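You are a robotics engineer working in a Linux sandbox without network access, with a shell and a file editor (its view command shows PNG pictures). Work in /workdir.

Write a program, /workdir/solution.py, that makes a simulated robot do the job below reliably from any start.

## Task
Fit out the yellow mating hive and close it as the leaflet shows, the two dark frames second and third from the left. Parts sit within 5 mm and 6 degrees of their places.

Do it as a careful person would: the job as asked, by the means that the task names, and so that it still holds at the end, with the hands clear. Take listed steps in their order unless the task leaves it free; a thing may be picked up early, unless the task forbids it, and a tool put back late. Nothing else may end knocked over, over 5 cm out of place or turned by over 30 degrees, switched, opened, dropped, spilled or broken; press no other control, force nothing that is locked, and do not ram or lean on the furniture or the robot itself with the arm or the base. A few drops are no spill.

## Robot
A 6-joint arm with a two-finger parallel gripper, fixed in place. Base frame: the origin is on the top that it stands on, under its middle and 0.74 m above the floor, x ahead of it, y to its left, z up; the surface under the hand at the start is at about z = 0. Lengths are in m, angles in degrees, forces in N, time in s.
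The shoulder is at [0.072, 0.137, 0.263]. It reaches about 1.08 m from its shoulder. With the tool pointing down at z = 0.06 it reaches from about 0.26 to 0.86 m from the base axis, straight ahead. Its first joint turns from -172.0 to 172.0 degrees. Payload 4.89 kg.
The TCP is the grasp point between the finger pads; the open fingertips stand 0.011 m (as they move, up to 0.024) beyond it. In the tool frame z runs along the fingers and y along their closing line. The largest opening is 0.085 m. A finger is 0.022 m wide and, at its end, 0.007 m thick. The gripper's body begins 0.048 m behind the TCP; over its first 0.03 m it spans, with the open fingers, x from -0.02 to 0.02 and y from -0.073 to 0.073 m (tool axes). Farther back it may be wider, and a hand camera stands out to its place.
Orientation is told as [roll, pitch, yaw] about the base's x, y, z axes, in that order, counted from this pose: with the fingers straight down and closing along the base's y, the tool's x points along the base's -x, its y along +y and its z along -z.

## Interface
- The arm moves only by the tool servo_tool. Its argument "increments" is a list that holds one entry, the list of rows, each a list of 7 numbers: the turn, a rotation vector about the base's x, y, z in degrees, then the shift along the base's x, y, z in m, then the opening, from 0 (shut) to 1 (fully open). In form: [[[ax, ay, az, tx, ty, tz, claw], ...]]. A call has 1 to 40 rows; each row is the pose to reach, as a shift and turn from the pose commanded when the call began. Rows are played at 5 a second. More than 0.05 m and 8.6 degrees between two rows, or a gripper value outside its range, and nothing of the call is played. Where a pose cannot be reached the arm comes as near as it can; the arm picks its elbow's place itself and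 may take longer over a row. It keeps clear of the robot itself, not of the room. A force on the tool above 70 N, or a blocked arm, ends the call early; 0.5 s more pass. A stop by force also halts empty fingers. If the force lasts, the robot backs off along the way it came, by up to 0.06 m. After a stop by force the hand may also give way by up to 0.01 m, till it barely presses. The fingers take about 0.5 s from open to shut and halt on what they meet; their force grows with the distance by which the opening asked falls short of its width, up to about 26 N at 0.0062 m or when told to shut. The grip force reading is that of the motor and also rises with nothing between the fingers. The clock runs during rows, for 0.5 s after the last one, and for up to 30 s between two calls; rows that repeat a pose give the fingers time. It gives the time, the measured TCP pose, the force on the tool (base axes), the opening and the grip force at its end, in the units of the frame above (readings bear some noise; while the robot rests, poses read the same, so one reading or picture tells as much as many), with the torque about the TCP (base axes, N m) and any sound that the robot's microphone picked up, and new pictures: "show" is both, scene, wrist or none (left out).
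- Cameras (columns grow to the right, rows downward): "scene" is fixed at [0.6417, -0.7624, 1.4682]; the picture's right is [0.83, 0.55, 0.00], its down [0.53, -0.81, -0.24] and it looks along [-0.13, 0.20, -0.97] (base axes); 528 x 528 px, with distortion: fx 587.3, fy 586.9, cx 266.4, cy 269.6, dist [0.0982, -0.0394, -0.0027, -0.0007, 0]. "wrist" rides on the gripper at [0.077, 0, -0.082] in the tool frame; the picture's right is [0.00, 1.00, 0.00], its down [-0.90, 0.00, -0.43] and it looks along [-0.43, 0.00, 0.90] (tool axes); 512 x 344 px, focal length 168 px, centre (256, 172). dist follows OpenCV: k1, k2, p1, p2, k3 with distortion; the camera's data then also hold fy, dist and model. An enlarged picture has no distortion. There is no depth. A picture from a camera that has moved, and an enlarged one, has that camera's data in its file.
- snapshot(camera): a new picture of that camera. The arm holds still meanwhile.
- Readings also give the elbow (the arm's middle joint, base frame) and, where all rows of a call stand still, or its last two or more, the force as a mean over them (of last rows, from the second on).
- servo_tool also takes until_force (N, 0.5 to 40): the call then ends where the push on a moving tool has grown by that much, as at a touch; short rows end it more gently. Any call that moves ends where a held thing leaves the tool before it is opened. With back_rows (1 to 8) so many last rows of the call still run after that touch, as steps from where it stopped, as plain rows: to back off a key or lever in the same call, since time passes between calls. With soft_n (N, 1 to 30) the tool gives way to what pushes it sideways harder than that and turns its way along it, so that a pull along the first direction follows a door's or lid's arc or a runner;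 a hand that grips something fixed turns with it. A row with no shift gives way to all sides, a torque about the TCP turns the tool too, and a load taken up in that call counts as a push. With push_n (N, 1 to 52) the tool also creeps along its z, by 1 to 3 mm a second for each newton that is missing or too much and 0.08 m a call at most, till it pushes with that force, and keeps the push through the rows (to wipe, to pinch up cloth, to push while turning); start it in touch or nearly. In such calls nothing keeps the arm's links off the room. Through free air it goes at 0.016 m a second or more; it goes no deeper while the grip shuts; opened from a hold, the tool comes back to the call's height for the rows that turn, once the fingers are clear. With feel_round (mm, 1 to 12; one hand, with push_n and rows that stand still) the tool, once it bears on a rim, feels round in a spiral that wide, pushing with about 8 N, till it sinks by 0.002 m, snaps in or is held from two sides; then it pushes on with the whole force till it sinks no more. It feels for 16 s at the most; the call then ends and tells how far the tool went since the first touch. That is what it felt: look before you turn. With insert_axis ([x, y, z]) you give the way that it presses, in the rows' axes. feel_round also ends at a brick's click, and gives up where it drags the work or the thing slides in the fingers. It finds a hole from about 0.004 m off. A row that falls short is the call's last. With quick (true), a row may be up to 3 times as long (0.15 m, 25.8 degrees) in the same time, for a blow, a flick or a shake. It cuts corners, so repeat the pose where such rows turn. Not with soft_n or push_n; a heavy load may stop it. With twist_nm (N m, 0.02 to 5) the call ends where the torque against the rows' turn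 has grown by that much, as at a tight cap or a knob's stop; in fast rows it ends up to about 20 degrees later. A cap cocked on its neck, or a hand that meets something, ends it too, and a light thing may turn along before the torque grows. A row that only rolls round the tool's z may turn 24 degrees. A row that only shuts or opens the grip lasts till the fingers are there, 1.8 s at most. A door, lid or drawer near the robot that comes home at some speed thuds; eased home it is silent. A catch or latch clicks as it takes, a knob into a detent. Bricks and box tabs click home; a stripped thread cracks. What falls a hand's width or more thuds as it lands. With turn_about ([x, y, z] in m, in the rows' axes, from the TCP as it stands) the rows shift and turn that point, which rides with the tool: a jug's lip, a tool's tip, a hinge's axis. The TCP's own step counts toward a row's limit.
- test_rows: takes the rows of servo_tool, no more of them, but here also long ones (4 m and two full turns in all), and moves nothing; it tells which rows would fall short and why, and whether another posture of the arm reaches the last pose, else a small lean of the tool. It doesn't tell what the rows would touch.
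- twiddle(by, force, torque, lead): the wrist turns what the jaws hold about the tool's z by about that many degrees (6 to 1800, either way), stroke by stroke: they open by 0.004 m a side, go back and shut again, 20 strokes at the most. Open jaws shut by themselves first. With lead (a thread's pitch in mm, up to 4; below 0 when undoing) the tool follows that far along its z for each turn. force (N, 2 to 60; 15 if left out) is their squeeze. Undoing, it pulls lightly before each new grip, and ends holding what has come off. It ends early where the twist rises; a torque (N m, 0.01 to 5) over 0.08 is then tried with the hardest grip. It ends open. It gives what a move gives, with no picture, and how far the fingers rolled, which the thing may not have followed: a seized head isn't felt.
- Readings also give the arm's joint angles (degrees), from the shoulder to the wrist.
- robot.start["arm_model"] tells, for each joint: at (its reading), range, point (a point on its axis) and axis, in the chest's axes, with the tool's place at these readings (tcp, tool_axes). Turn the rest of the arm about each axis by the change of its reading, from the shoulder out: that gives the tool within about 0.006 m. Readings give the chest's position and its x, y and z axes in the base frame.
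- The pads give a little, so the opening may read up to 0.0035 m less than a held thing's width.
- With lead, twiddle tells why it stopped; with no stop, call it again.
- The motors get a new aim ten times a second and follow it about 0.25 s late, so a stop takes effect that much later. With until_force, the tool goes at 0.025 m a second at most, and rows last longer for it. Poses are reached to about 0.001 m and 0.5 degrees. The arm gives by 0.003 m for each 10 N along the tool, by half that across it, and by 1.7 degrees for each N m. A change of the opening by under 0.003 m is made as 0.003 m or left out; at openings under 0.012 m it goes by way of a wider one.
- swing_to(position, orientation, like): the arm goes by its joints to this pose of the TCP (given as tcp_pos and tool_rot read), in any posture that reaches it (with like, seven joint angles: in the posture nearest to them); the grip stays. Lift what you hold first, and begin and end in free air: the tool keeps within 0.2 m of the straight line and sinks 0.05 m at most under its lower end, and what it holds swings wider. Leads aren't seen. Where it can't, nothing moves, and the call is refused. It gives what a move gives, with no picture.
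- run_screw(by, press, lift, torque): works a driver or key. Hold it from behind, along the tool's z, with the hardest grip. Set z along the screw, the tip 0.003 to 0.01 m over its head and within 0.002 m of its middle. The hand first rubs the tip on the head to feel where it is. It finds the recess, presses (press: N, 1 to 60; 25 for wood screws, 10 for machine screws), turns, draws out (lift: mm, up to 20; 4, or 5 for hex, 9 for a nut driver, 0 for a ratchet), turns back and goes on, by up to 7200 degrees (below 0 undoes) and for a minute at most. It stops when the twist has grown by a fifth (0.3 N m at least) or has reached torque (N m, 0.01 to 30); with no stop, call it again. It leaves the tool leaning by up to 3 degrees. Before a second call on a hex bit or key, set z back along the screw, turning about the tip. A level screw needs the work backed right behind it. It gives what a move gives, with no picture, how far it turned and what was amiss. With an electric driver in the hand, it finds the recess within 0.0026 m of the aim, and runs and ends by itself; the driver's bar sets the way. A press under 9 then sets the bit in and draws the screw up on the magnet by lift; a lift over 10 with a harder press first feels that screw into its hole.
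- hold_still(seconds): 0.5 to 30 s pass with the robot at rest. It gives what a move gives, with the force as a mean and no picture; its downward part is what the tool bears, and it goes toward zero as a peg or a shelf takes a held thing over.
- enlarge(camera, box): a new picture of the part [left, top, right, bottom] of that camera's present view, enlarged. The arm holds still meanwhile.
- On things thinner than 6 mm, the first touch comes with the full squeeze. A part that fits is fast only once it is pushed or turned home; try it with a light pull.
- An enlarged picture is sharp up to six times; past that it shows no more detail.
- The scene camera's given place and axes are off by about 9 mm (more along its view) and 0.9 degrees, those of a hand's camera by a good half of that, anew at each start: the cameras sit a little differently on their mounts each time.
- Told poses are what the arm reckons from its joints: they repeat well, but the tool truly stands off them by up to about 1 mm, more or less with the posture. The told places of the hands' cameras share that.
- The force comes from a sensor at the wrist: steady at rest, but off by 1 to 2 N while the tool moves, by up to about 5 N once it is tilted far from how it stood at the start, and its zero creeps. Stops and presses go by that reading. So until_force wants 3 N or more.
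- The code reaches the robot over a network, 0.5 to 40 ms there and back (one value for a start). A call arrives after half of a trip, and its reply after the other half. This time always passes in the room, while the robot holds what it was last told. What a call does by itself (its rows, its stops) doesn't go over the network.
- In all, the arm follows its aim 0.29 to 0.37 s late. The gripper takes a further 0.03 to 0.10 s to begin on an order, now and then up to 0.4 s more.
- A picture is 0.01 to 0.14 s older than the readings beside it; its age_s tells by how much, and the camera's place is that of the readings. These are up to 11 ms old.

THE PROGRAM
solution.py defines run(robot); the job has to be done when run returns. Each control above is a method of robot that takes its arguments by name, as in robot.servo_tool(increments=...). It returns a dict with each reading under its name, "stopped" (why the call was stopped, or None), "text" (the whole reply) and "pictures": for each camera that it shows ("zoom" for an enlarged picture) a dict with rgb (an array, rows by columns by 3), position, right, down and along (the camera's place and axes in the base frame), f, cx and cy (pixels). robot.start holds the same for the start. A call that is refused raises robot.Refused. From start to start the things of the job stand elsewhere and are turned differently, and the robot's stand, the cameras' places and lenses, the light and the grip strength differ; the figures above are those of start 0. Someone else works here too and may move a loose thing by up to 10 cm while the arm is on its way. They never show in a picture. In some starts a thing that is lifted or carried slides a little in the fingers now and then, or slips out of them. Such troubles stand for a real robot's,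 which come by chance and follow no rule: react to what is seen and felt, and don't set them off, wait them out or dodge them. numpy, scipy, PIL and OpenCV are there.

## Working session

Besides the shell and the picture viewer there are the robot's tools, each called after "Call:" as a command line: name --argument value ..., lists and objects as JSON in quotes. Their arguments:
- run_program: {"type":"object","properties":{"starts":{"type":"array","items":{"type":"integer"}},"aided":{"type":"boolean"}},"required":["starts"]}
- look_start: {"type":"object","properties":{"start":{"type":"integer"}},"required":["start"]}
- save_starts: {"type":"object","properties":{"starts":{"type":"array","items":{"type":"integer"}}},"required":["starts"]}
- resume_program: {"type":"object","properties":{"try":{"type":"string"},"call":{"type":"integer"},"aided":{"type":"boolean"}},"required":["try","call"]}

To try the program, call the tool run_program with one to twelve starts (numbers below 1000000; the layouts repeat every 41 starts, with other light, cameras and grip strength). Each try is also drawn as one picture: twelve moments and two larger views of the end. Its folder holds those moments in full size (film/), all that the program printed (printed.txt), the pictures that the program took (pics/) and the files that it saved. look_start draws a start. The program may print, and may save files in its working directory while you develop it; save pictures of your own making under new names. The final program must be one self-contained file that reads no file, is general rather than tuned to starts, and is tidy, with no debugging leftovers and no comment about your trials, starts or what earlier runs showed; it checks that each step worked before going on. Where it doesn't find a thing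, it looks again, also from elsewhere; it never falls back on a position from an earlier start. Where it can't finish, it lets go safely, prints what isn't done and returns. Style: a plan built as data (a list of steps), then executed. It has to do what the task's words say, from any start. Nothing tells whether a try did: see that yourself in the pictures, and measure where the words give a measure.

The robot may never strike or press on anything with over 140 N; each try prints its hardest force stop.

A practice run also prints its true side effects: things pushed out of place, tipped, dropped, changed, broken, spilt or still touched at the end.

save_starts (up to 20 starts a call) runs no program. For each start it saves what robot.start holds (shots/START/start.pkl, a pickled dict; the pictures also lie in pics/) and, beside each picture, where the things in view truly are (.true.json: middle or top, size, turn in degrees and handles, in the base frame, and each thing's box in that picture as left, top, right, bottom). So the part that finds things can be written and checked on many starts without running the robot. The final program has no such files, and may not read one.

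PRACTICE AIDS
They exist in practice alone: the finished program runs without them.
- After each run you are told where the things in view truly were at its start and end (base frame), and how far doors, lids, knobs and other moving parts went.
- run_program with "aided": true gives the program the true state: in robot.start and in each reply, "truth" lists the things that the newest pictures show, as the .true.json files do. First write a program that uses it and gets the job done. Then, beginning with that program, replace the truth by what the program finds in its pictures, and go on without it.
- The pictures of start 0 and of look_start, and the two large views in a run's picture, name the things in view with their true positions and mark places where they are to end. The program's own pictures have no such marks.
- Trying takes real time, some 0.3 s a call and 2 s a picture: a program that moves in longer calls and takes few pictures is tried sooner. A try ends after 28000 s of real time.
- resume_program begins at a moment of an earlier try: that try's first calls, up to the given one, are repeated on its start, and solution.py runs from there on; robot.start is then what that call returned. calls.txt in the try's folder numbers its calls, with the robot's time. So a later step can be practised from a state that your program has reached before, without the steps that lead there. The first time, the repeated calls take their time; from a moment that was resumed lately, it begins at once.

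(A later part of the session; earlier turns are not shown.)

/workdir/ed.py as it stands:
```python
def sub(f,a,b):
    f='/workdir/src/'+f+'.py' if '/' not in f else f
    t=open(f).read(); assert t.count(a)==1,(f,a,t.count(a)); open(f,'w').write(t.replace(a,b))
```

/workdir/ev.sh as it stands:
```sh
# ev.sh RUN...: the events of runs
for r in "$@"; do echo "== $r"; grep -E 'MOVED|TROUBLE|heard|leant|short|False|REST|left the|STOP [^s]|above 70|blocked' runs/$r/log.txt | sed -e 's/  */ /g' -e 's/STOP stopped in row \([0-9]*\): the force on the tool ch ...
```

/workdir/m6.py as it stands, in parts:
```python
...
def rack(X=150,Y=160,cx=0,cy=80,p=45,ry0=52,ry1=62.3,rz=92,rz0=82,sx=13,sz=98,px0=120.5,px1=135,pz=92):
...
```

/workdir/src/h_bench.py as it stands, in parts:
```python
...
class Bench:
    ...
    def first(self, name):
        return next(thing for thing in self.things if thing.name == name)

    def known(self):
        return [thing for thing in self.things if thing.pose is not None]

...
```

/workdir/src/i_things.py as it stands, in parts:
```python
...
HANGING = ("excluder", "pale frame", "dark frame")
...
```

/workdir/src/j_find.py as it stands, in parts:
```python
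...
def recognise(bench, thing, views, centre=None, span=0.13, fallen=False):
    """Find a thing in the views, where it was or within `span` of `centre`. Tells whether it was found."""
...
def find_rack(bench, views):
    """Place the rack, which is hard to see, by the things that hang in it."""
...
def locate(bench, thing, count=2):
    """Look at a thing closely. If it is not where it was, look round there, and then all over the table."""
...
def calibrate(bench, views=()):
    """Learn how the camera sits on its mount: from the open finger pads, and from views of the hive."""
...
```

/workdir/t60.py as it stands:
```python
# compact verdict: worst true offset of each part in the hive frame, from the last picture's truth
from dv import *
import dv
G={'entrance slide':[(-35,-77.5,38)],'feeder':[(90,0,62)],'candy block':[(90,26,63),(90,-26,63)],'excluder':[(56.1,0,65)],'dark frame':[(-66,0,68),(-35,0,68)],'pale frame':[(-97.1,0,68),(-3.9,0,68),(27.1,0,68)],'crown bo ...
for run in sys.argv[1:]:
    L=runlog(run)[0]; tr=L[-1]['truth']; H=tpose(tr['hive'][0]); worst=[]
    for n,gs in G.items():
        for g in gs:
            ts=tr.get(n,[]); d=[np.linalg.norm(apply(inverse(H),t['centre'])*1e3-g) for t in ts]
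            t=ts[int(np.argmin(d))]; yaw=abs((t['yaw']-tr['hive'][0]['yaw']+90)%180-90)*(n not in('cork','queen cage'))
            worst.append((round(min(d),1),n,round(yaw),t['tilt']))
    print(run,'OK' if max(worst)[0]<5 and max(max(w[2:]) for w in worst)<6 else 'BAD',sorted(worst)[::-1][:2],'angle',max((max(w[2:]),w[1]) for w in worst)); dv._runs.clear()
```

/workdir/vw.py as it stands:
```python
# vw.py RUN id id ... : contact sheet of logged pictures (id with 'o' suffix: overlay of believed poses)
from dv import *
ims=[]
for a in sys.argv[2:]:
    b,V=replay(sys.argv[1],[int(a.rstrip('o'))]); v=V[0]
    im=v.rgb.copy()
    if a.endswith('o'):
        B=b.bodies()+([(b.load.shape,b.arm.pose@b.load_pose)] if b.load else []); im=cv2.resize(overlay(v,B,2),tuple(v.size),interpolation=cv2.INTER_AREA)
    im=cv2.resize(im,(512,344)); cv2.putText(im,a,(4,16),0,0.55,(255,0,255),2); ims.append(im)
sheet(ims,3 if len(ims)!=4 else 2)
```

Call:
run_program --starts '[86,88,89,91,93,99]' --aided true

```text
start 86: the program ran to its end; ended at 891 s after 357 calls; force stops 0; side effects: none; picture: runs/037_start86/film.png
truly, at the start (base frame, m): mating hive body middle [0.633, -0.046, 0.059], turned 62.0 degrees; pale wax frame middle [0.24, -0.287, 0.06], turned 43.0 degrees; dark comb frame middle [0.373, -0.165, 0.06], turned 43.0 degrees; dark comb frame middle [0.273, -0.257, 0.06], turned 43.0 degrees; pale wax frame middle [0.339, -0.196, 0.06], turned 43.0 degrees; pale wax frame middle [0.406, -0.135, 0.06], turned 43.0 degrees; bee candy block middle [0.764, 0.26, 0.053], turned 23.0 degrees; bee candy block middle [0.788, 0.181, 0.053], turned 45.0 degrees; entrance slide middle [0.815, 0.3, 0.033], turned -41.0 degrees; hive feeder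 middle [0.713, 0.157, 0.056], turned 45.0 degrees; queen excluder middle [0.306, -0.226, 0.057], turned 43.0 degrees; crown board middle [0.921, 0.106, 0.019], turned 45.0 degrees; queen cage middle [0.809, 0.125, 0.037], turned 78.0 degrees; feed hole cork middle [0.733, 0.333, 0.011], turned -78.0 degrees; hive roof middle [0.441, -0.34, 0.039], turned 43.0 degrees; mating hive leaflet middle [0.321, 0.291, 0.133], turned 35.0 degrees
truly, at the end (base frame, m): mating hive body middle [0.634, -0.044, 0.059], turned 62.0 degrees; pale wax frame middle [0.63, -0.011, 0.068], turned 61.0 degrees; dark comb frame middle [0.586, -0.094, 0.068], turned 62.0 degrees; dark comb frame middle [0.601, -0.066, 0.068], turned 62.0 degrees; pale wax frame middle [0.615, -0.039, 0.068], turned 62.0 degrees; pale wax frame middle [0.571, -0.121, 0.068], turned 62.0 degrees; entrance slide middle [0.67, -0.103, 0.038], turned 62.0 degrees; queen excluder middle [0.645, 0.014, 0.065], turned 62.0 degrees; crown board middle [0.618, -0.035, 0.124], turned 62.0 degrees; queen cage middle [0.595, -0.079, 0.106], turned 17.0 degrees; feed hole cork middle [0.662, 0.045, 0.124], turned -126.0 degrees; hive roof middle [0.618, -0.036, 0.131], turned 62.0 degrees
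ALL DONE
calls 357 pics 120 robot s 892 real s 1663

start 88: the program ran to its end; ended at 1130 s after 446 calls; force stops 0; side effects: none; picture: runs/037_start88/film.png
truly, at the start (base frame, m): mating hive body middle [0.57, 0.033, 0.059], turned 42.0 degrees; pale wax frame middle [0.249, -0.29, 0.06], turned 48.0 degrees; dark comb frame middle [0.369, -0.156, 0.06], turned 48.0 degrees; dark comb frame middle [0.279, -0.256, 0.06], turned 48.0 degrees; pale wax frame middle [0.339, -0.19, 0.06], turned 48.0 degrees; pale wax frame middle [0.399, -0.123, 0.06], turned 48.0 degrees; bee candy block middle [0.786, 0.166, 0.053], turned 76.0 degrees; bee candy block middle [0.848, 0.285, 0.053], turned -16.0 degrees; entrance slide middle [0.875, 0.239, 0.025], turned -102.0 degrees; hive feeder middle [0.707, 0.163, 0.056], turned 45.0 degrees; queen excluder middle [0.309, -0.223, 0.057], turned 48.0 degrees; crown board middle [0.824, 0.029, 0.019], turned 52.0 degrees; queen cage middle [0.759, 0.104, 0.037], turned -31.0 degrees; feed hole cork middle [0.731, 0.314, 0.011], turned -104.0 degrees; hive roof middle [0.43, -0.382, 0.038], turned 43.0 degrees; frame board middle [0.39, -0.267, 0.049], turned 48.0 degrees
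truly, at the end (base frame, m): mating hive body middle [0.571, 0.033, 0.059], turned 42.0 degrees; pale wax frame middle [0.554, 0.045, 0.068], turned 42.0 degrees; dark comb frame middle [0.509, 0.003, 0.068], turned 42.0 degrees; dark comb frame middle [0.531, 0.024, 0.068], turned 42.0 degrees; pale wax frame middle [0.579, 0.065, 0.068], turned 42.0 degrees; pale wax frame middle [0.486, -0.018, 0.068], turned 42.0 degrees; entrance slide middle [0.585, -0.034, 0.038], turned 42.0 degrees; queen excluder middle [0.601, 0.084, 0.065], turned 42.0 degrees; crown board middle [0.558, 0.047, 0.124], turned 42.0 degrees; queen cage middle [0.521, 0.015, 0.106], turned -81.0 degrees; feed hole cork middle [0.626, 0.107, 0.124], turned -135.0 degrees; hive roof middle [0.558, 0.047, 0.131], turned 42.0 degrees
Trying again: the arm was stopped on its way (stopped in row 6: the held thing left the tool; the commanded pose is now the measured one).
Trying again: the excluder did not come up.
Trying again: the dark frame did not come up.
ALL DONE
calls 446 pics 156 robot s 1130 real s 1972

start 89: the program ran to its end; ended at 913 s after 350 calls; force stops 0; side effects: none; picture: runs/037_start89/film.png
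truly, at the start (base frame, m): mating hive body middle [0.558, 0.092, 0.059], turned 45.0 degrees; pale wax frame middle [0.255, -0.224, 0.06], turned 43.0 degrees; dark comb frame middle [0.386, -0.101, 0.06], turned 43.0 degrees; dark comb frame middle [0.288, -0.193, 0.06], turned 43.0 degrees; pale wax frame middle [0.354, -0.132, 0.06], turned 43.0 degrees; pale wax frame middle [0.419, -0.07, 0.06], turned 43.0 degrees; bee candy block middle [0.643, 0.264, 0.053], turned -122.0 degrees; bee candy block middle [0.832, 0.339, 0.053], turned -66.0 degrees; entrance slide middle [0.78, 0.274, 0.014], turned 64.0 degrees; hive feeder middle [0.728, 0.185, 0.056], turned 60.0 degrees; queen excluder middle [0.321, -0.162, 0.057], turned 43.0 degrees; crown board middle [0.914, 0.182, 0.019], turned 45.0 degrees; queen cage middle [0.844, 0.24, 0.037], turned 169.0 degrees; feed hole cork middle [0.672, 0.336, 0.011], turned 103.0 degrees; hive roof middle [0.522, -0.207, 0.039], turned 44.0 degrees; mating hive leaflet middle [0.308, 0.349, 0.133], turned 53.0 degrees
truly, at the end (base frame, m): mating hive body middle [0.56, 0.094, 0.059], turned 45.0 degrees; pale wax frame middle [0.566, 0.126, 0.068], turned -135.0 degrees; dark comb frame middle [0.499, 0.06, 0.068], turned 45.0 degrees; dark comb frame middle [0.521, 0.082, 0.068], turned 45.0 degrees; pale wax frame middle [0.543, 0.104, 0.068], turned 45.0 degrees; pale wax frame middle [0.478, 0.038, 0.068], turned 45.0 degrees; entrance slide middle [0.578, 0.027, 0.038], turned 45.0 degrees; queen excluder middle [0.588, 0.146, 0.065], turned 45.0 degrees; crown board middle [0.547, 0.107, 0.124], turned 45.0 degrees; queen cage middle [0.512, 0.071, 0.106], turned 104.0 degrees; feed hole cork middle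 [0.611, 0.171, 0.124], turned 91.0 degrees; hive roof middle [0.547, 0.108, 0.131], turned 45.0 degrees
ALL DONE
calls 350 pics 116 robot s 913 real s 1731

start 91: the program ran to its end; ended at 1037 s after 400 calls; force stops 0; side effects: none; picture: runs/037_start91/film.png
truly, at the start (base frame, m): mating hive body middle [0.565, -0.143, 0.059], turned 105.0 degrees; pale wax frame middle [0.174, -0.363, 0.06], turned 48.0 degrees; dark comb frame middle [0.295, -0.23, 0.06], turned 48.0 degrees; dark comb frame middle [0.204, -0.33, 0.06], turned 48.0 degrees; pale wax frame middle [0.265, -0.263, 0.06], turned 48.0 degrees; pale wax frame middle [0.325, -0.196, 0.06], turned 48.0 degrees; bee candy block middle [0.693, 0.033, 0.053], turned -32.0 degrees; bee candy block middle [0.721, 0.097, 0.053], turned 3.0 degrees; entrance slide middle [0.812, 0.128, 0.014], turned 48.0 degrees; hive feeder middle [0.598, 0.107, 0.056], turned -174.0 degrees; queen excluder middle [0.234, -0.296, 0.057], turned 48.0 degrees; crown board middle [0.844, 0.04, 0.019], turned 45.0 degrees; queen cage middle [0.654, 0.155, 0.037], turned -69.0 degrees; feed hole cork middle [0.865, 0.301, 0.011], turned 37.0 degrees; hive roof middle [0.379, -0.398, 0.039], turned 48.0 degrees; blue t-shirt middle [0.535, 0.569, 0.035], its own corners (two of the hem, then the upper outer ends) [[0.582, 0.586, 0.006], [0.546, 0.548, 0.006], [0.472, 0.486, 0.005], [0.539, 0.64, 0.005]], the middle of its top edge [0.5, 0.542, 0.048], 20% lying open
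truly, at the end (base frame, m): mating hive body middle [0.565, -0.142, 0.059], turned 105.0 degrees; entrance slide middle [0.632, -0.16, 0.039], turned 105.0 degrees; hive roof middle [0.548, -0.147, 0.131], turned 105.0 degrees
Trying again: the dark frame has moved.
Trying again: the fingers missed the crown board.
ALL DONE
calls 400 pics 139 robot s 1038 real s 1803

start 93: the program ran to its end; ended at 1252 s after 492 calls; force stops 0; side effects: none; picture: runs/037_start93/film.png
truly, at the start (base frame, m): mating hive body middle [0.584, 0.065, 0.059], turned -42.0 degrees; pale wax frame middle [0.261, -0.296, 0.06], turned 49.0 degrees; dark comb frame middle [0.379, -0.16, 0.06], turned 49.0 degrees; dark comb frame middle [0.291, -0.262, 0.06], turned 49.0 degrees; pale wax frame middle [0.35, -0.194, 0.06], turned 49.0 degrees; pale wax frame middle [0.409, -0.126, 0.06], turned 49.0 degrees; bee candy block middle [0.811, 0.15, 0.053], turned -56.0 degrees; bee candy block middle [0.8, 0.239, 0.053], turned -22.0 degrees; entrance slide middle [0.88, 0.258, 0.018], turned -110.0 degrees; hive feeder middle [0.728, 0.128, 0.056], turned 65.0 degrees; queen excluder middle [0.32, -0.228, 0.057], turned 49.0 degrees; crown board middle [0.914, 0.111, 0.019], turned 45.0 degrees; queen cage middle [0.801, 0.34, 0.037], turned 133.0 degrees; feed hole cork middle [0.753, 0.412, 0.011], turned -92.0 degrees; hive roof middle [0.467, -0.326, 0.039], turned 49.0 degrees; mating hive leaflet middle [0.305, 0.291, 0.133], turned 45.0 degrees
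truly, at the end (base frame, m): mating hive body middle [0.586, 0.064, 0.059], turned -42.0 degrees; pale wax frame middle [0.618, 0.06, 0.068], turned 138.0 degrees; dark comb frame middle [0.548, 0.122, 0.068], turned 139.0 degrees; dark comb frame middle [0.571, 0.101, 0.068], turned 139.0 degrees; pale wax frame middle [0.594, 0.081, 0.068], turned 138.0 degrees; pale wax frame middle [0.525, 0.142, 0.068], turned 138.0 degrees; entrance slide middle [0.52, 0.043, 0.038], turned -42.0 degrees; queen excluder middle [0.641, 0.041, 0.065], turned -42.0 degrees; crown board middle [0.599, 0.077, 0.124], turned -42.0 degrees; queen cage middle [0.56, 0.11, 0.106], turned 84.0 degrees; feed hole cork middle [0.666, 0.018, 0.124], turned -108.0 degrees; hive roof middle [0.596, 0.078, 0.131], turned 138.0 degrees
Trying again: the pale frame did not come up.
ALL DONE
calls 492 pics 184 robot s 1252 real s 2136

start 99: the program ran to its end; ended at 949 s after 372 calls; force stops 0; side effects: none; picture: runs/037_start99/film.png
truly, at the start (base frame, m): mating hive body middle [0.595, -0.09, 0.059], turned 60.0 degrees; pale wax frame middle [0.22, -0.323, 0.06], turned 46.0 degrees; dark comb frame middle [0.345, -0.193, 0.06], turned 46.0 degrees; dark comb frame middle [0.251, -0.291, 0.06], turned 46.0 degrees; pale wax frame middle [0.314, -0.226, 0.06], turned 46.0 degrees; pale wax frame middle [0.376, -0.161, 0.06], turned 46.0 degrees; bee candy block middle [0.805, 0.129, 0.053], turned 141.0 degrees; bee candy block middle [0.805, 0.238, 0.053], turned 143.0 degrees; entrance slide middle [0.695, 0.201, 0.014], turned -86.0 degrees; hive feeder middle [0.651, 0.127, 0.056], turned -120.0 degrees; queen excluder middle [0.283, -0.258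, 0.057], turned 46.0 degrees; crown board middle [0.879, 0.076, 0.019], turned 45.0 degrees; queen cage middle [0.777, 0.285, 0.037], turned 28.0 degrees; feed hole cork middle [0.753, 0.376, 0.011], turned -37.0 degrees; hive roof middle [0.424, -0.363, 0.039], turned 46.0 degrees; blue t-shirt middle [0.553, 0.587, 0.037], its own corners (two of the hem, then the upper outer ends) [[0.595, 0.607, 0.005], [0.559, 0.565, 0.005], [0.496, 0.504, 0.005], [0.548, 0.656, 0.005]], the middle of its top edge [0.53, 0.567, 0.061], 19% lying open
truly, at the end (base frame, m): mating hive body middle [0.595, -0.088, 0.059], turned 60.0 degrees; entrance slide middle [0.629, -0.149, 0.038], turned 60.0 degrees; hive roof middle [0.579, -0.078, 0.131], turned 59.0 degrees
ALL DONE
calls 372 pics 122 robot s 949 real s 1701
```

```bash
cd /workdir && python t60.py $(ls runs | grep ^037) | sed 's/np.float64//g' && N=22 bash ev.sh $(ls runs | grep ^037)
```

```text
037_start86 OK [((2.5), 'cork', 0, 0), ((1.6), 'queen cage', 0, 0)] angle (4, 'entrance slide')
037_start88 OK [((1.9), 'queen cage', 0, 0), ((1.7), 'pale frame', 0, 0)] angle (4, 'entrance slide')
037_start89 OK [((2.9), 'candy block', 1, 0), ((1.9), 'excluder', 0, 0)] angle (3, 'entrance slide')
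037_start91 OK [((2.1), 'queen cage', 0, 0), ((1.7), 'entrance slide', 0, 2)] angle (2, 'entrance slide')
037_start93 OK [((2.6), 'roof', 0, 0), ((2.1), 'queen cage', 0, 0)] angle (4, 'entrance slide')
037_start99 OK [((1.9), 'feeder', 1, 0), ((1.5), 'entrance slide', 0, 4)] angle (4, 'entrance slide')
== 037_start86
 60 165 492 transfer entrance slide to hive REST cost 2.1 lean 2,0 width 4.8 open 18.8 rise 30 drop 0 grip [20.0 -2.4 63.7] 4s
== 037_start88
 47 139 453 transfer entrance slide to hive REST cost 3.6 lean 1,30 width 50.0 open 64.0 rise 30 drop 0 grip [-0.0 6.2 61.9] 4s
 128 340 805 servo 19 [-245 -162 95] z 232.8 F [-0.1 0.1 0.6] w 0.0 g 19 STOP stopped in row 6: the held thing left the tool
 128 340 805 TROUBLE the arm was stopped on its way (stopped in row 6: the held thing left the tool)
 151 396 921 transfer candy block to None REST cost 7.7 lean 29,59 width 28.4 open 33.4 rise 30 drop 0 grip [0.0 -20.8 92.0] 20s
 207 548 1143 servo 26 [0 0 110] {'until_force': 12} z 142.7 F [1.0 -0.4 0.6] w 0.0 g 18 STOP stopped in row 6: the held thing left the tool
 207 548 1143 TROUBLE the excluder did not come up
 270 698 1372 servo 26 [0 0 110] {'until_force': 12} z 143.3 F [-0.1 -0.2 -0.5] w 0.0 g 20 STOP stopped in row 7: the held thing left the tool
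 270 698 1372 TROUBLE the dark frame did not come up
== 037_start89
 61 168 528 transfer entrance slide to hive REST cost 5.7 lean 24,30 width 50.0 open 55.0 rise 30 drop 0 grip [-0.0 6.2 61.9] 2s
== 037_start91
 17 22 260 recognise excluder [0, 1, 2, 3, 4, 5, 6, 7] False q [0.43 0.42 0.15 0.15] None 2s
 31 88 393 MOVED leaflet [-27 17 0] yaw 41.0 17.0 tilt 0 since 21
 55 149 490 recognise excluder [19, 20, 21] False q [0.30 0.41 0.37 0.26] [442 610 51] err[207.6 906.0 -5.8] dyaw 84.5 tilt 4.7/0.0 1s
 61 174 535 transfer entrance slide to hive REST cost 3.1 lean 24,30 width 50.0 open 74.0 rise 60 drop 0 grip [-0.0 6.2 61.9] 5s
 200 530 1093 TROUBLE the dark frame has moved
 298 781 1472 TROUBLE the fingers missed the crown board
 396 1028 1794 MOVED leaflet [26 -17 0] yaw 17.0 41.0 tilt 0 since 385
== 037_start93
 17 27 273 recognise excluder [0, 1, 2, 3, 4, 5, 6, 7] False q [0.50 0.51 0.13 0.10] None 7s
 17 27 284 recognise excluder [0, 1, 2, 3, 4, 5, 6, 7] False q [0.51 0.51 0.46 0.44] None 11s
 31 91 360 MOVED leaflet [8 7 0] yaw 45.0 28.0 tilt 0 since 21
 56 148 456 recognise excluder [19, 20, 21] False q [0.05 0.20 0.20 0.08] None 1s
 56 148 458 recognise excluder [19, 20, 21] False q [0.06 0.21 0.20 0.09] None 2s
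 56 148 467 recognise pale frame [19, 20, 21] False q [0.83 1.60 1.40 0.89] None 4s
 56 148 472 recognise dark frame [19, 20, 21] False q [0.21 0.53 0.43 0.42] None 6s
 56 148 477 recognise dark frame [19, 20, 21] False q [0.21 0.53 0.43 0.42] None 5s
 128 324 737 transfer entrance slide to hive REST cost 3.6 lean 23,44 width 50.0 open 64.0 rise 30 drop 0 grip [-0.0 9.8 59.2] 4s
 310 758 1469 servo 27 [0 0 110] {'until_force': 12} z 146.7 F [0.8 -1.6 0.0] w 0.0 g 17 STOP stopped in row 6: the held thing left the tool
 310 758 1469 TROUBLE the pale frame did not come up
 363 892 1651 recognise pale frame [135, 136] False q [0.03 0.94 0.73 0.27] [730 -4 61] err[135.3 -84.3 -6.7] dyaw -4.3 tilt 0.0/0.0 2s
 369 905 1676 recognise pale frame [137, 138, 139] False q [0.01 1.37 1.36 1.36] [730 -4 61] err[135.3 -84.3 -6.7] dyaw -4.3 tilt 0.0/0.0 12s
 382 960 1756 recognise pale frame [143, 144, 145] False q [0.04 1.63 1.53 1.53] [519 -270 122] err[257.8 26.6 62.3] dyaw 87.5 tilt 139.1/0.0 13s
 172 426 917 load feeder [68, 69] q [0.57 0.66] moved [0.1 -0.8 6.6] [0.1 -0.1 0.0] err[-0.9 -0.6 -0.8] dyaw 0.1 tilt 0.6/1.0
 213 523 1084 load candy block [82, 83] q [0.59 0.67] moved [-0.5 -0.5 5.0] [0.0 -0.2 -0.0] err[-0.6 0.1 -1.3] dyaw 0.3 tilt 3.3/3.0
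 243 592 1201 load excluder [93, 94] q [0.51 0.61] moved [0.4 0.3 4.1] [-0.0 -0.0 -0.0] err[1.4 2.3 -0.9] dyaw 0.4 tilt 0.3/4.0
== 037_start99
 17 27 273 recognise excluder [0, 1, 2, 3, 4, 5, 6, 7] False q [0.46 0.46 0.14 0.12] None 2s
 17 27 275 recognise excluder [0, 1, 2, 3, 4, 5, 6, 7] False q [0.47 0.47 0.44 0.39] None 3s
 31 92 357 MOVED leaflet [-46 79 0] yaw 36.0 44.0 tilt 0 since 21
 61 180 514 transfer entrance slide to hive REST cost 3.7 lean 53,0 width 4.8 open 18.8 rise 30 drop 0 grip [-20.0 -2.4 63.7] 2s
 368 940 1692 MOVED leaflet [45 -81 0] yaw 44.0 36.0 tilt 0 since 357
 196 508 1076 load dark frame [67, 68] q [0.25 0.34] moved [0.9 -0.2 4.8] [-0.0 0.0 0.1] err[-0.6 -1.3 0.0] dyaw 0.1 tilt 0.1/0.0
```

```bash
cd /workdir && grep -n "recognise\|locate\|STEP" runs/037_start93/log.txt | sed -n 12,62p | cut -c1-185 | sed 's/  */ /g'; python vw.py 037_start93 19 20 21 2 3 4
```

```text
31: 17 27 253 recognise entrance slide [0, 1, 2, 3, 4, 5, 6, 7] True q [0.66 0.91 0.90 0.88] [881 256 15] err[1.0 -2.1 -3.1] dyaw -0.0 tilt 66.9/63.0 29s
32: 17 27 265 recognise cork [0, 1, 2, 3, 4, 5, 6, 7] True q [1.07 1.08 1.07 0.14] [752 411 11] err[-0.9 -1.3 -0.0] dyaw 0.0 tilt 0.0/0.0 12s
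33: 17 27 273 recognise excluder [0, 1, 2, 3, 4, 5, 6, 7] False q [0.50 0.51 0.13 0.10] None 7s
34: 17 27 284 recognise excluder [0, 1, 2, 3, 4, 5, 6, 7] False q [0.51 0.51 0.46 0.44] None 11s
35: 17 27 284 STEP 1 make room for the arm
36: 17 27 284 > locate leaflet
41: 21 63 318 recognise leaflet [8, 9] True q [1.20] [305 290 133] err[-0.1 -1.3 0.1] dyaw -0.5 tilt 0.2/0.0 0s
51: 29 89 356 > locate leaflet
58: 34 97 370 recognise leaflet [10, 11] True q [1.11 1.14] [312 297 134] err[-0.8 -0.9 0.9] dyaw 0.5 tilt 0.4/0.0 0s
59: 34 97 370 STEP 2 take stock
68: 42 112 396 recognise hive [12, 13, 14, 15] True q [1.34] [583 65 60] err[-0.7 0.0 0.9] dyaw 0.4 tilt 0.0/0.0 2s
77: 49 132 431 recognise crown board [16, 17, 18] True q [1.01 1.00] [913 111 19] err[-0.9 -0.4 0.4] dyaw 0.1 tilt 0.0/0.0 0s
78: 49 132 431 recognise parts board [16, 17, 18] True q [1.61] [844 180 26] 0s
79: 49 132 432 recognise feeder [16, 17, 18] True q [0.76 0.77 0.76 0.76] [727 127 55] err[-0.9 -1.2 -0.6] dyaw -0.1 tilt 0.0/0.0 1s
80: 49 132 432 recognise candy block [16, 17, 18] True q [1.30] [798 238 53] err[-1.6 -1.0 -0.2] dyaw -0.3 tilt 0.3/0.0 0s
81: 49 132 433 recognise candy block [16, 17, 18] True q [1.31] [810 149 52] err[-1.3 -1.0 -0.7] dyaw 2.0 tilt 0.1/0.0 0s
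82: 49 132 433 recognise queen cage [16, 17, 18] True q [0.99 0.99] [800 340 37] err[-0.7 -0.3 -0.4] dyaw 0.0 tilt 0.0/0.0 0s
83: 49 132 433 recognise entrance slide [16, 17, 18] True q [1.06 0.95 0.89 0.88] [879 258 18] err[-1.3 0.1 -0.2] dyaw 0.6 tilt 62.8/63.0 1s
84: 49 132 433 recognise cork [16, 17, 18] True q [1.07 1.06] [752 412 11] err[-0.9 -0.4 -0.3] dyaw 0.0 tilt 0.0/0.0 0s
92: 56 148 455 recognise roof [19, 20, 21] True q [1.00] [466 -326 37] err[-1.3 -0.5 -1.6] dyaw 0.1 tilt 0.3/0.0 0s
93: 56 148 456 recognise excluder [19, 20, 21] False q [0.05 0.20 0.20 0.08] None 1s
94: 56 148 458 recognise excluder [19, 20, 21] False q [0.06 0.21 0.20 0.09] None 2s
95: 56 148 461 recognise pale frame [19, 20, 21] True q [0.69 1.40 0.79 0.76] [408 -126 59] err[-1.2 0.3 -0.9] dyaw -0.5 tilt 0.0/0.0 2s
96: 56 148 463 recognise pale frame [19, 20, 21] True q [0.83 1.60 1.40 0.73] [730 -4 61] err[321.3 121.7 1.3] dyaw 85.7 tilt 0.0/0.0 2s
97: 56 148 467 recognise pale frame [19, 20, 21] False q [0.83 1.60 1.40 0.89] None 4s
98: 56 148 472 recognise dark frame [19, 20, 21] False q [0.21 0.53 0.43 0.42] None 6s
99: 56 148 477 recognise dark frame [19, 20, 21] False q [0.21 0.53 0.43 0.42] None 5s
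100: 56 148 477 > locate excluder
107: 62 175 512 recognise excluder [22, 23, 24] True q [0.99 1.01 0.99] [319 -229 57] err[-0.7 -0.9 -0.1] dyaw 0.0 tilt 0.0/0.0 1s
115: 69 188 530 recognise excluder [25, 26, 27] True q [1.08] [319 -228 57] err[-0.9 -0.5 0.1] dyaw 0.1 tilt 0.1/0.0 0s
116: 69 188 530 > locate pale frame
127: 79 208 564 recognise pale frame [28, 29, 30, 31] True q [1.16 0.98 0.97 0.97] [349 -195 64] err[-1.4 -0.6 3.9] dyaw -0.0 tilt 0.0/0.0 3s
136: 87 228 594 recognise pale frame [32, 33, 34, 35] True q [0.89] [349 -194 60] err[-1.1 -0.4 -0.5] dyaw -0.1 tilt 0.2/0.0 0s
137: 87 228 594 > locate dark frame
147: 96 247 623 recognise dark frame [36, 37, 38, 39] True q [0.87 0.91 0.91 0.89] [378 -161 62] err[-0.6 -0.9 2.3] dyaw -0.5 tilt 0.0/0.0 3s
156: 104 268 650 recognise dark frame [40, 41, 42, 43] True q [1.04] [378 -160 59] err[-0.7 -0.5 -0.8] dyaw -0.1 tilt 0.2/0.0 0s
157: 104 268 650 > locate dark frame
167: 113 286 679 recognise dark frame [44, 45, 46, 47] True q [1.17 1.18 1.16 1.07] [290 -263 61] err[-0.9 -0.7 0.7] dyaw -0.0 tilt 0.0/0.0 3s
177: 122 307 706 recognise dark frame [48, 49, 50, 51] True q [1.03 1.01] [290 -263 59] err[-1.2 -0.5 -0.5] dyaw -0.0 tilt 0.0/0.0 1s
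178: 122 307 709 STEP 3 put the entrance slide in its guides
179: 122 307 709 > locate entrance slide
186: 128 324 732 recognise entrance slide [52, 53, 54] True q [1.12 0.94 0.93 0.88] [879 258 18] err[-0.9 -0.2 -0.4] dyaw 0.6 tilt 62.3/63.0 1s
191: 130 332 745 recognise entrance slide [55] True q [1.09] [879 258 18] err[-1.1 -0.2 -0.1] dyaw 0.7 tilt 62.4/63.0 0s
201: 136 345 772 recognise hive [56, 57] True q [1.21] [583 65 60] err[-0.9 -0.5 1.4] dyaw 0.4 tilt 0.1/0.0 1s
207: 140 358 796 > locate entrance slide
214: 146 369 810 recognise entrance slide [58, 59, 60] True q [0.86] [688 70 97] err[-1.0 0.2 -0.4] dyaw 0.5 tilt 0.2/0.0 0s
219: 148 373 817 recognise entrance slide [61] True q [1.01] [688 70 96] err[-0.9 0.2 -0.5] dyaw 0.5 tilt 0.2/0.0 0s
229: 154 385 843 recognise hive [62, 63] True q [1.33] [584 65 60] err[-0.5 0.5 1.4] dyaw 0.4 tilt 0.1/0.0 1s
238: 160 404 877 STEP 4 stand the feeder at the right end
239: 160 404 877 > locate feeder
244: 164 410 887 recognise feeder [65, 66] True q [1.04] [728 128 56] err[-0.5 -0.5 -0.1] dyaw 0.1 tilt 0.1/0.0 0s
```

View /workdir/tmp/a.png

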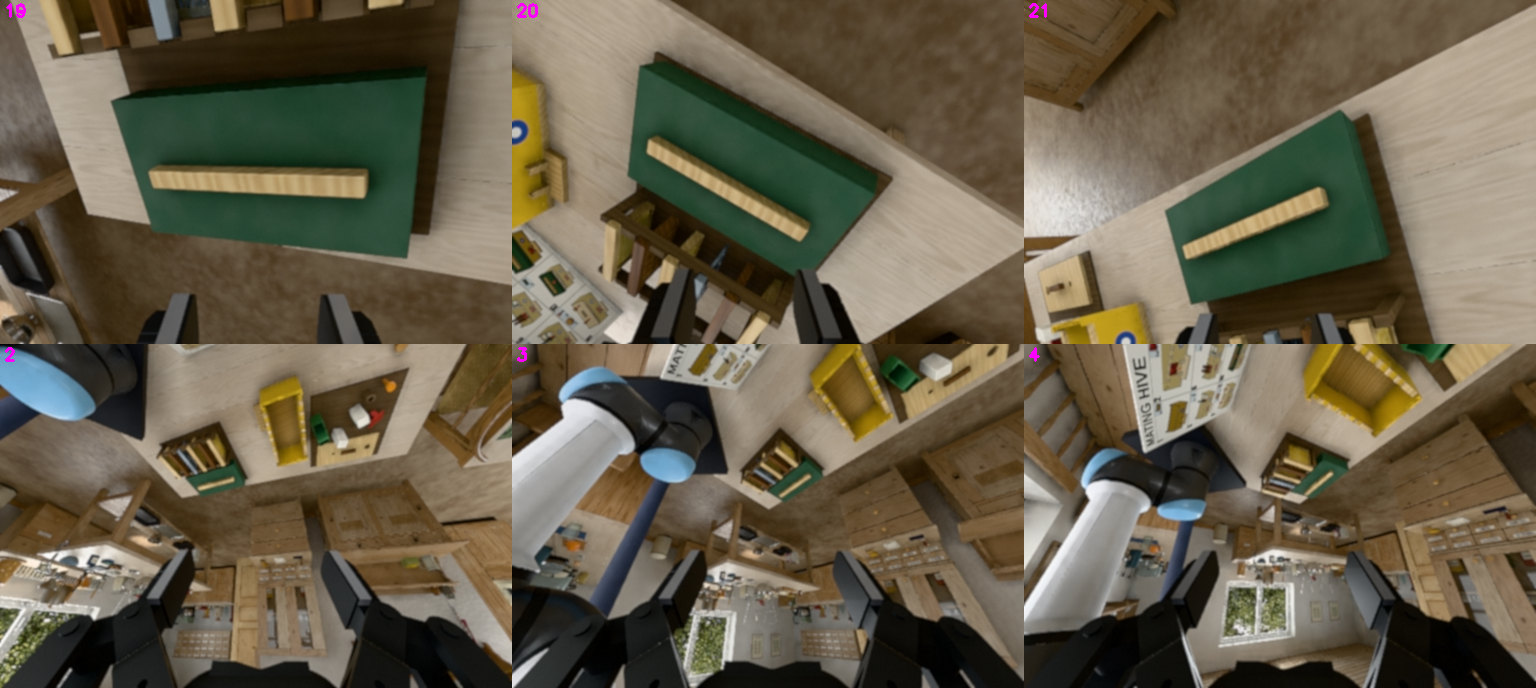

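```bash
cd /workdir && cat > tmp/e71.py <<'E'
from ed import sub
sub('j_find','''    """Search the views for a thing by its neighbour, or else all over the table."""
''','''    """Search the views for a thing: by its neighbour, or all over the table unless it hangs in the rack."""
''')
sub('j_find','''    elif neighbour not in bench.known() or not recognise(bench, thing, views, neighbour.middle, 0.3):
''','''    elif neighbour in bench.known():
        recognise(bench, thing, views, neighbour.middle, 0.3)
    elif thing.name not in HANGING:
''')
sub('j_find','''    calibrate(bench, views + bench.wide_views[::2])
''','''    calibrate(bench, views + bench.wide_views[::2])
    if bench.first("excluder").pose is None:
        find_rack(bench, locate(bench, bench.first("excluder")) + bench.wide_views)
''')
E
PYTHONPATH=. python tmp/e71.py; grep -n -A32 "STEP 14" runs/037_start91/log.txt | cut -c1-200 | sed 's/  */ /g'; grep -B8 -A1 "has moved" runs/037_start91/log.txt | cut -c1-200 | sed 's/  */ /g'
```

```text
484: 290 765 1455 STEP 14 lay the crown board on, its big hole over the feeder
485- 290 765 1455 > locate crown board
486- 291 768 1458 servo 10 [235 121 50] z 239.8 F [-0.9 -0.2 -0.2] w 20.7 g 0 
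487- 292 768 1458 pic 103 zoom 1.9 eye [690 -48 295]
488- 293 772 1462 servo 15 [85 141 -9] z 231.2 F [0.1 -1.1 -0.6] w 20.7 g 0 
489- 294 772 1462 pic 104 zoom 2.0 eye [887 114 336]
490- 294 772 1462 recognise crown board [103, 104] True q [1.29 1.24] [844 41 19] err[0.3 1.4 0.1] dyaw 0.0 tilt 0.0/0.0 0s
491- 294 772 1462 transfer crown board to hive final cost 0.2 lean 0,0 width 16.0 open 40.0 rise 30 drop 0 grip [2.0 0.0 34.7] 0s
492- 294 772 1462 > take crown board
493- 295 775 1466 servo 13 [-13 -100 -123] z 108.3 F [0.2 -0.1 0.2] w 39.6 g 0 
494- 296 775 1466 pic 105 zoom 1.0 eye [792 -13 190]
495- 296 775 1466 recognise crown board [105] True q [1.22] [843 41 19] err[-0.7 1.0 0.4] dyaw 0.1 tilt 0.0/0.0 0s
496- 297 779 1470 servo 17 [-1 -0 -65] {'until_force': 4.0} z 42.9 F [0.3 0.1 0.3] w 39.6 g 0 
497- 298 781 1472 servo 3 [0 0 0] z 42.9 F [0.2 0.1 0.2] w 0.0 g 30 
498- 298 781 1472 TROUBLE the fingers missed the crown board
499- 298 781 1472 > recover 
500- 299 785 1476 servo 15 [-0 0 65] {'until_force': 8} z 107.2 F [0.0 -0.1 -0.5] w 0.0 g 30 
501- 299 785 1476 > look_hive_over 
502- 299 785 1476 > locate hive
503- 300 788 1480 servo 11 [-211 -101 185] z 293.0 F [1.3 -0.6 -0.1] w 0.0 g 30 
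504- 301 788 1481 pic 106 zoom 1.5 eye [643 -96 398]
505- 302 792 1485 servo 16 [-141 -167 -3] z 290.8 F [-0.1 0.8 -0.1] w 0.0 g 30 
506- 303 792 1486 pic 107 zoom 1.7 eye [400 -237 354]
507- 304 796 1490 servo 15 [-12 157 -0] z 290.7 F [-0.3 -0.7 -0.9] w 0.0 g 30 
508- 305 796 1491 pic 108 zoom 1.6 eye [469 23 353]
509- 305 796 1493 recognise hive [106, 107, 108] True q [1.07] [566 -141 60] err[0.7 0.6 1.4] dyaw 0.3 tilt 0.2/0.0 2s
510- 305 796 1494 recognise feeder [106, 107, 108] True q [0.70 0.69 0.68 0.43] [524 -60 62] err[0.6 1.3 -0.4] dyaw -3.3 tilt 0.2/0.0 1s
511- 305 796 1494 > locate crown board
512- 306 803 1502 servo 11 [263 124 -59] z 231.4 F [-0.9 -0.6 -0.6] w 0.0 g 30 
513- 307 803 1502 pic 109 zoom 2.0 eye [689 130 294]
514- 308 807 1507 servo 19 [137 -109 0] z 231.6 F [0.7 1.0 0.3] w 0.0 g 30 
515- 309 807 1508 pic 110 zoom 1.9 eye [843 -138 295]
516- 309 807 1509 recognise crown board [109, 110] True q [0.15 1.03 0.60 0.60] [839 105 19] err[0.6 0.4 -0.0] dyaw 0.4 tilt 0.2/0.0 1s
 196 519 1081 recognise dark frame [68, 69] True q [1.47] [295 -229 59] err[0.1 0.7 -1.4] dyaw -0.3 tilt 0.3/0.0 0s
 196 519 1081 transfer dark frame to hive final cost 2.0 lean 12,11 width 16.0 open 30.0 rise 110 drop 0 grip [0.0 -2.9 101.4] 0s
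 196 519 1081 > take dark frame
 197 524 1086 servo 21 [8 23 -36] z 210.0 F [0.4 0.2 0.3] w 30.0 g 0 
 198 529 1090 servo 20 [5 24 -31] z 179.7 F [0.5 0.2 0.2] w 30.0 g 0 
 199 530 1091 servo 2 [0 0 -0] z 179.5 F [0.6 0.2 0.6] w 30.0 g 0 
 200 530 1092 pic 70 zoom 1.6 eye [376 -303 243]
 200 530 1093 recognise dark frame [70] True q [0.64 0.93 0.85 0.78] [332 -264 60] err[37.2 -33.9 -0.0] dyaw -0.2 tilt 0.0/0.0 1s
 200 530 1093 TROUBLE the dark frame has moved
 200 530 1093 > recover 
```

```bash
cd /workdir && ls && wc -l src/*.py && free -m && ls runs 2>/dev/null | tail -20
```

```text
build.py
dev.py
dv.py
ed.py
ev.sh
exp
lg.sh
lgn.sh
lib.py
m1.py
m10.py
m2.py
m3.py
m4.py
m5.py
m6.py
m7.py
m8.py
m9.py
mfit.py
mk.sh
mock.py
mock2.py
mock2_lib.py
mock3.py
mont.py
pics
rel.sh
resume.py
runs
shots
solution.py
src
start0
t1.py
t10.py
t11.py
t12.py
t13.py
t14.py
t15.py
t16.py
t17.py
t18.py
t19.py
t2.py
t20.py
t21.py
t22.py
t23.py
t24.py
t25.py
t26.py
t27.py
t28.py
t29.py
t3.py
t30.py
t31.py
t32.py
t33.py
t34.py
t35.py
t36.py
t37.py
t38.py
t39.py
t4.py
t40.py
t41.py
t42.py
t43.py
t44.py
t45.py
t46.py
t47.py
t48.py
t49.py
t5.py
t50.py
t51.py
t52.py
t53.py
t54.py
t55.py
t56.py
t57.py
t58.py
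t59.py
t6.py
t60.py
t61.py
t7.py
t8.py
t9.py
tmp
v1.py
v2.py
v3.py
v4.py
v5.py
v6.py
v7.py
vw.py
    26 src/a_head.py
   167 src/b_geom.py
    50 src/c_colours.py
   123 src/d_shapes.py
   169 src/e_sight.py
    92 src/f_search.py
   222 src/g_arm.py
   132 src/h_bench.py
   122 src/i_things.py
   242 src/j_find.py
   222 src/k_choose.py
   245 src/l_hands.py
   104 src/m_leaflet.py
    60 src/z_main.py
  1976 total
               total        used        free      shared  buff/cache   available
Mem:            3984         288        3767          13         106        3696
Swap:              0           0           0
035_start60
035_start61
036_start100
036_start103
036_start104
036_start86
036_start87
036_start88
036_start89
036_start90
036_start91
036_start92
036_start93
036_start99
037_start86
037_start88
037_start89
037_start91
037_start93
037_start99
```

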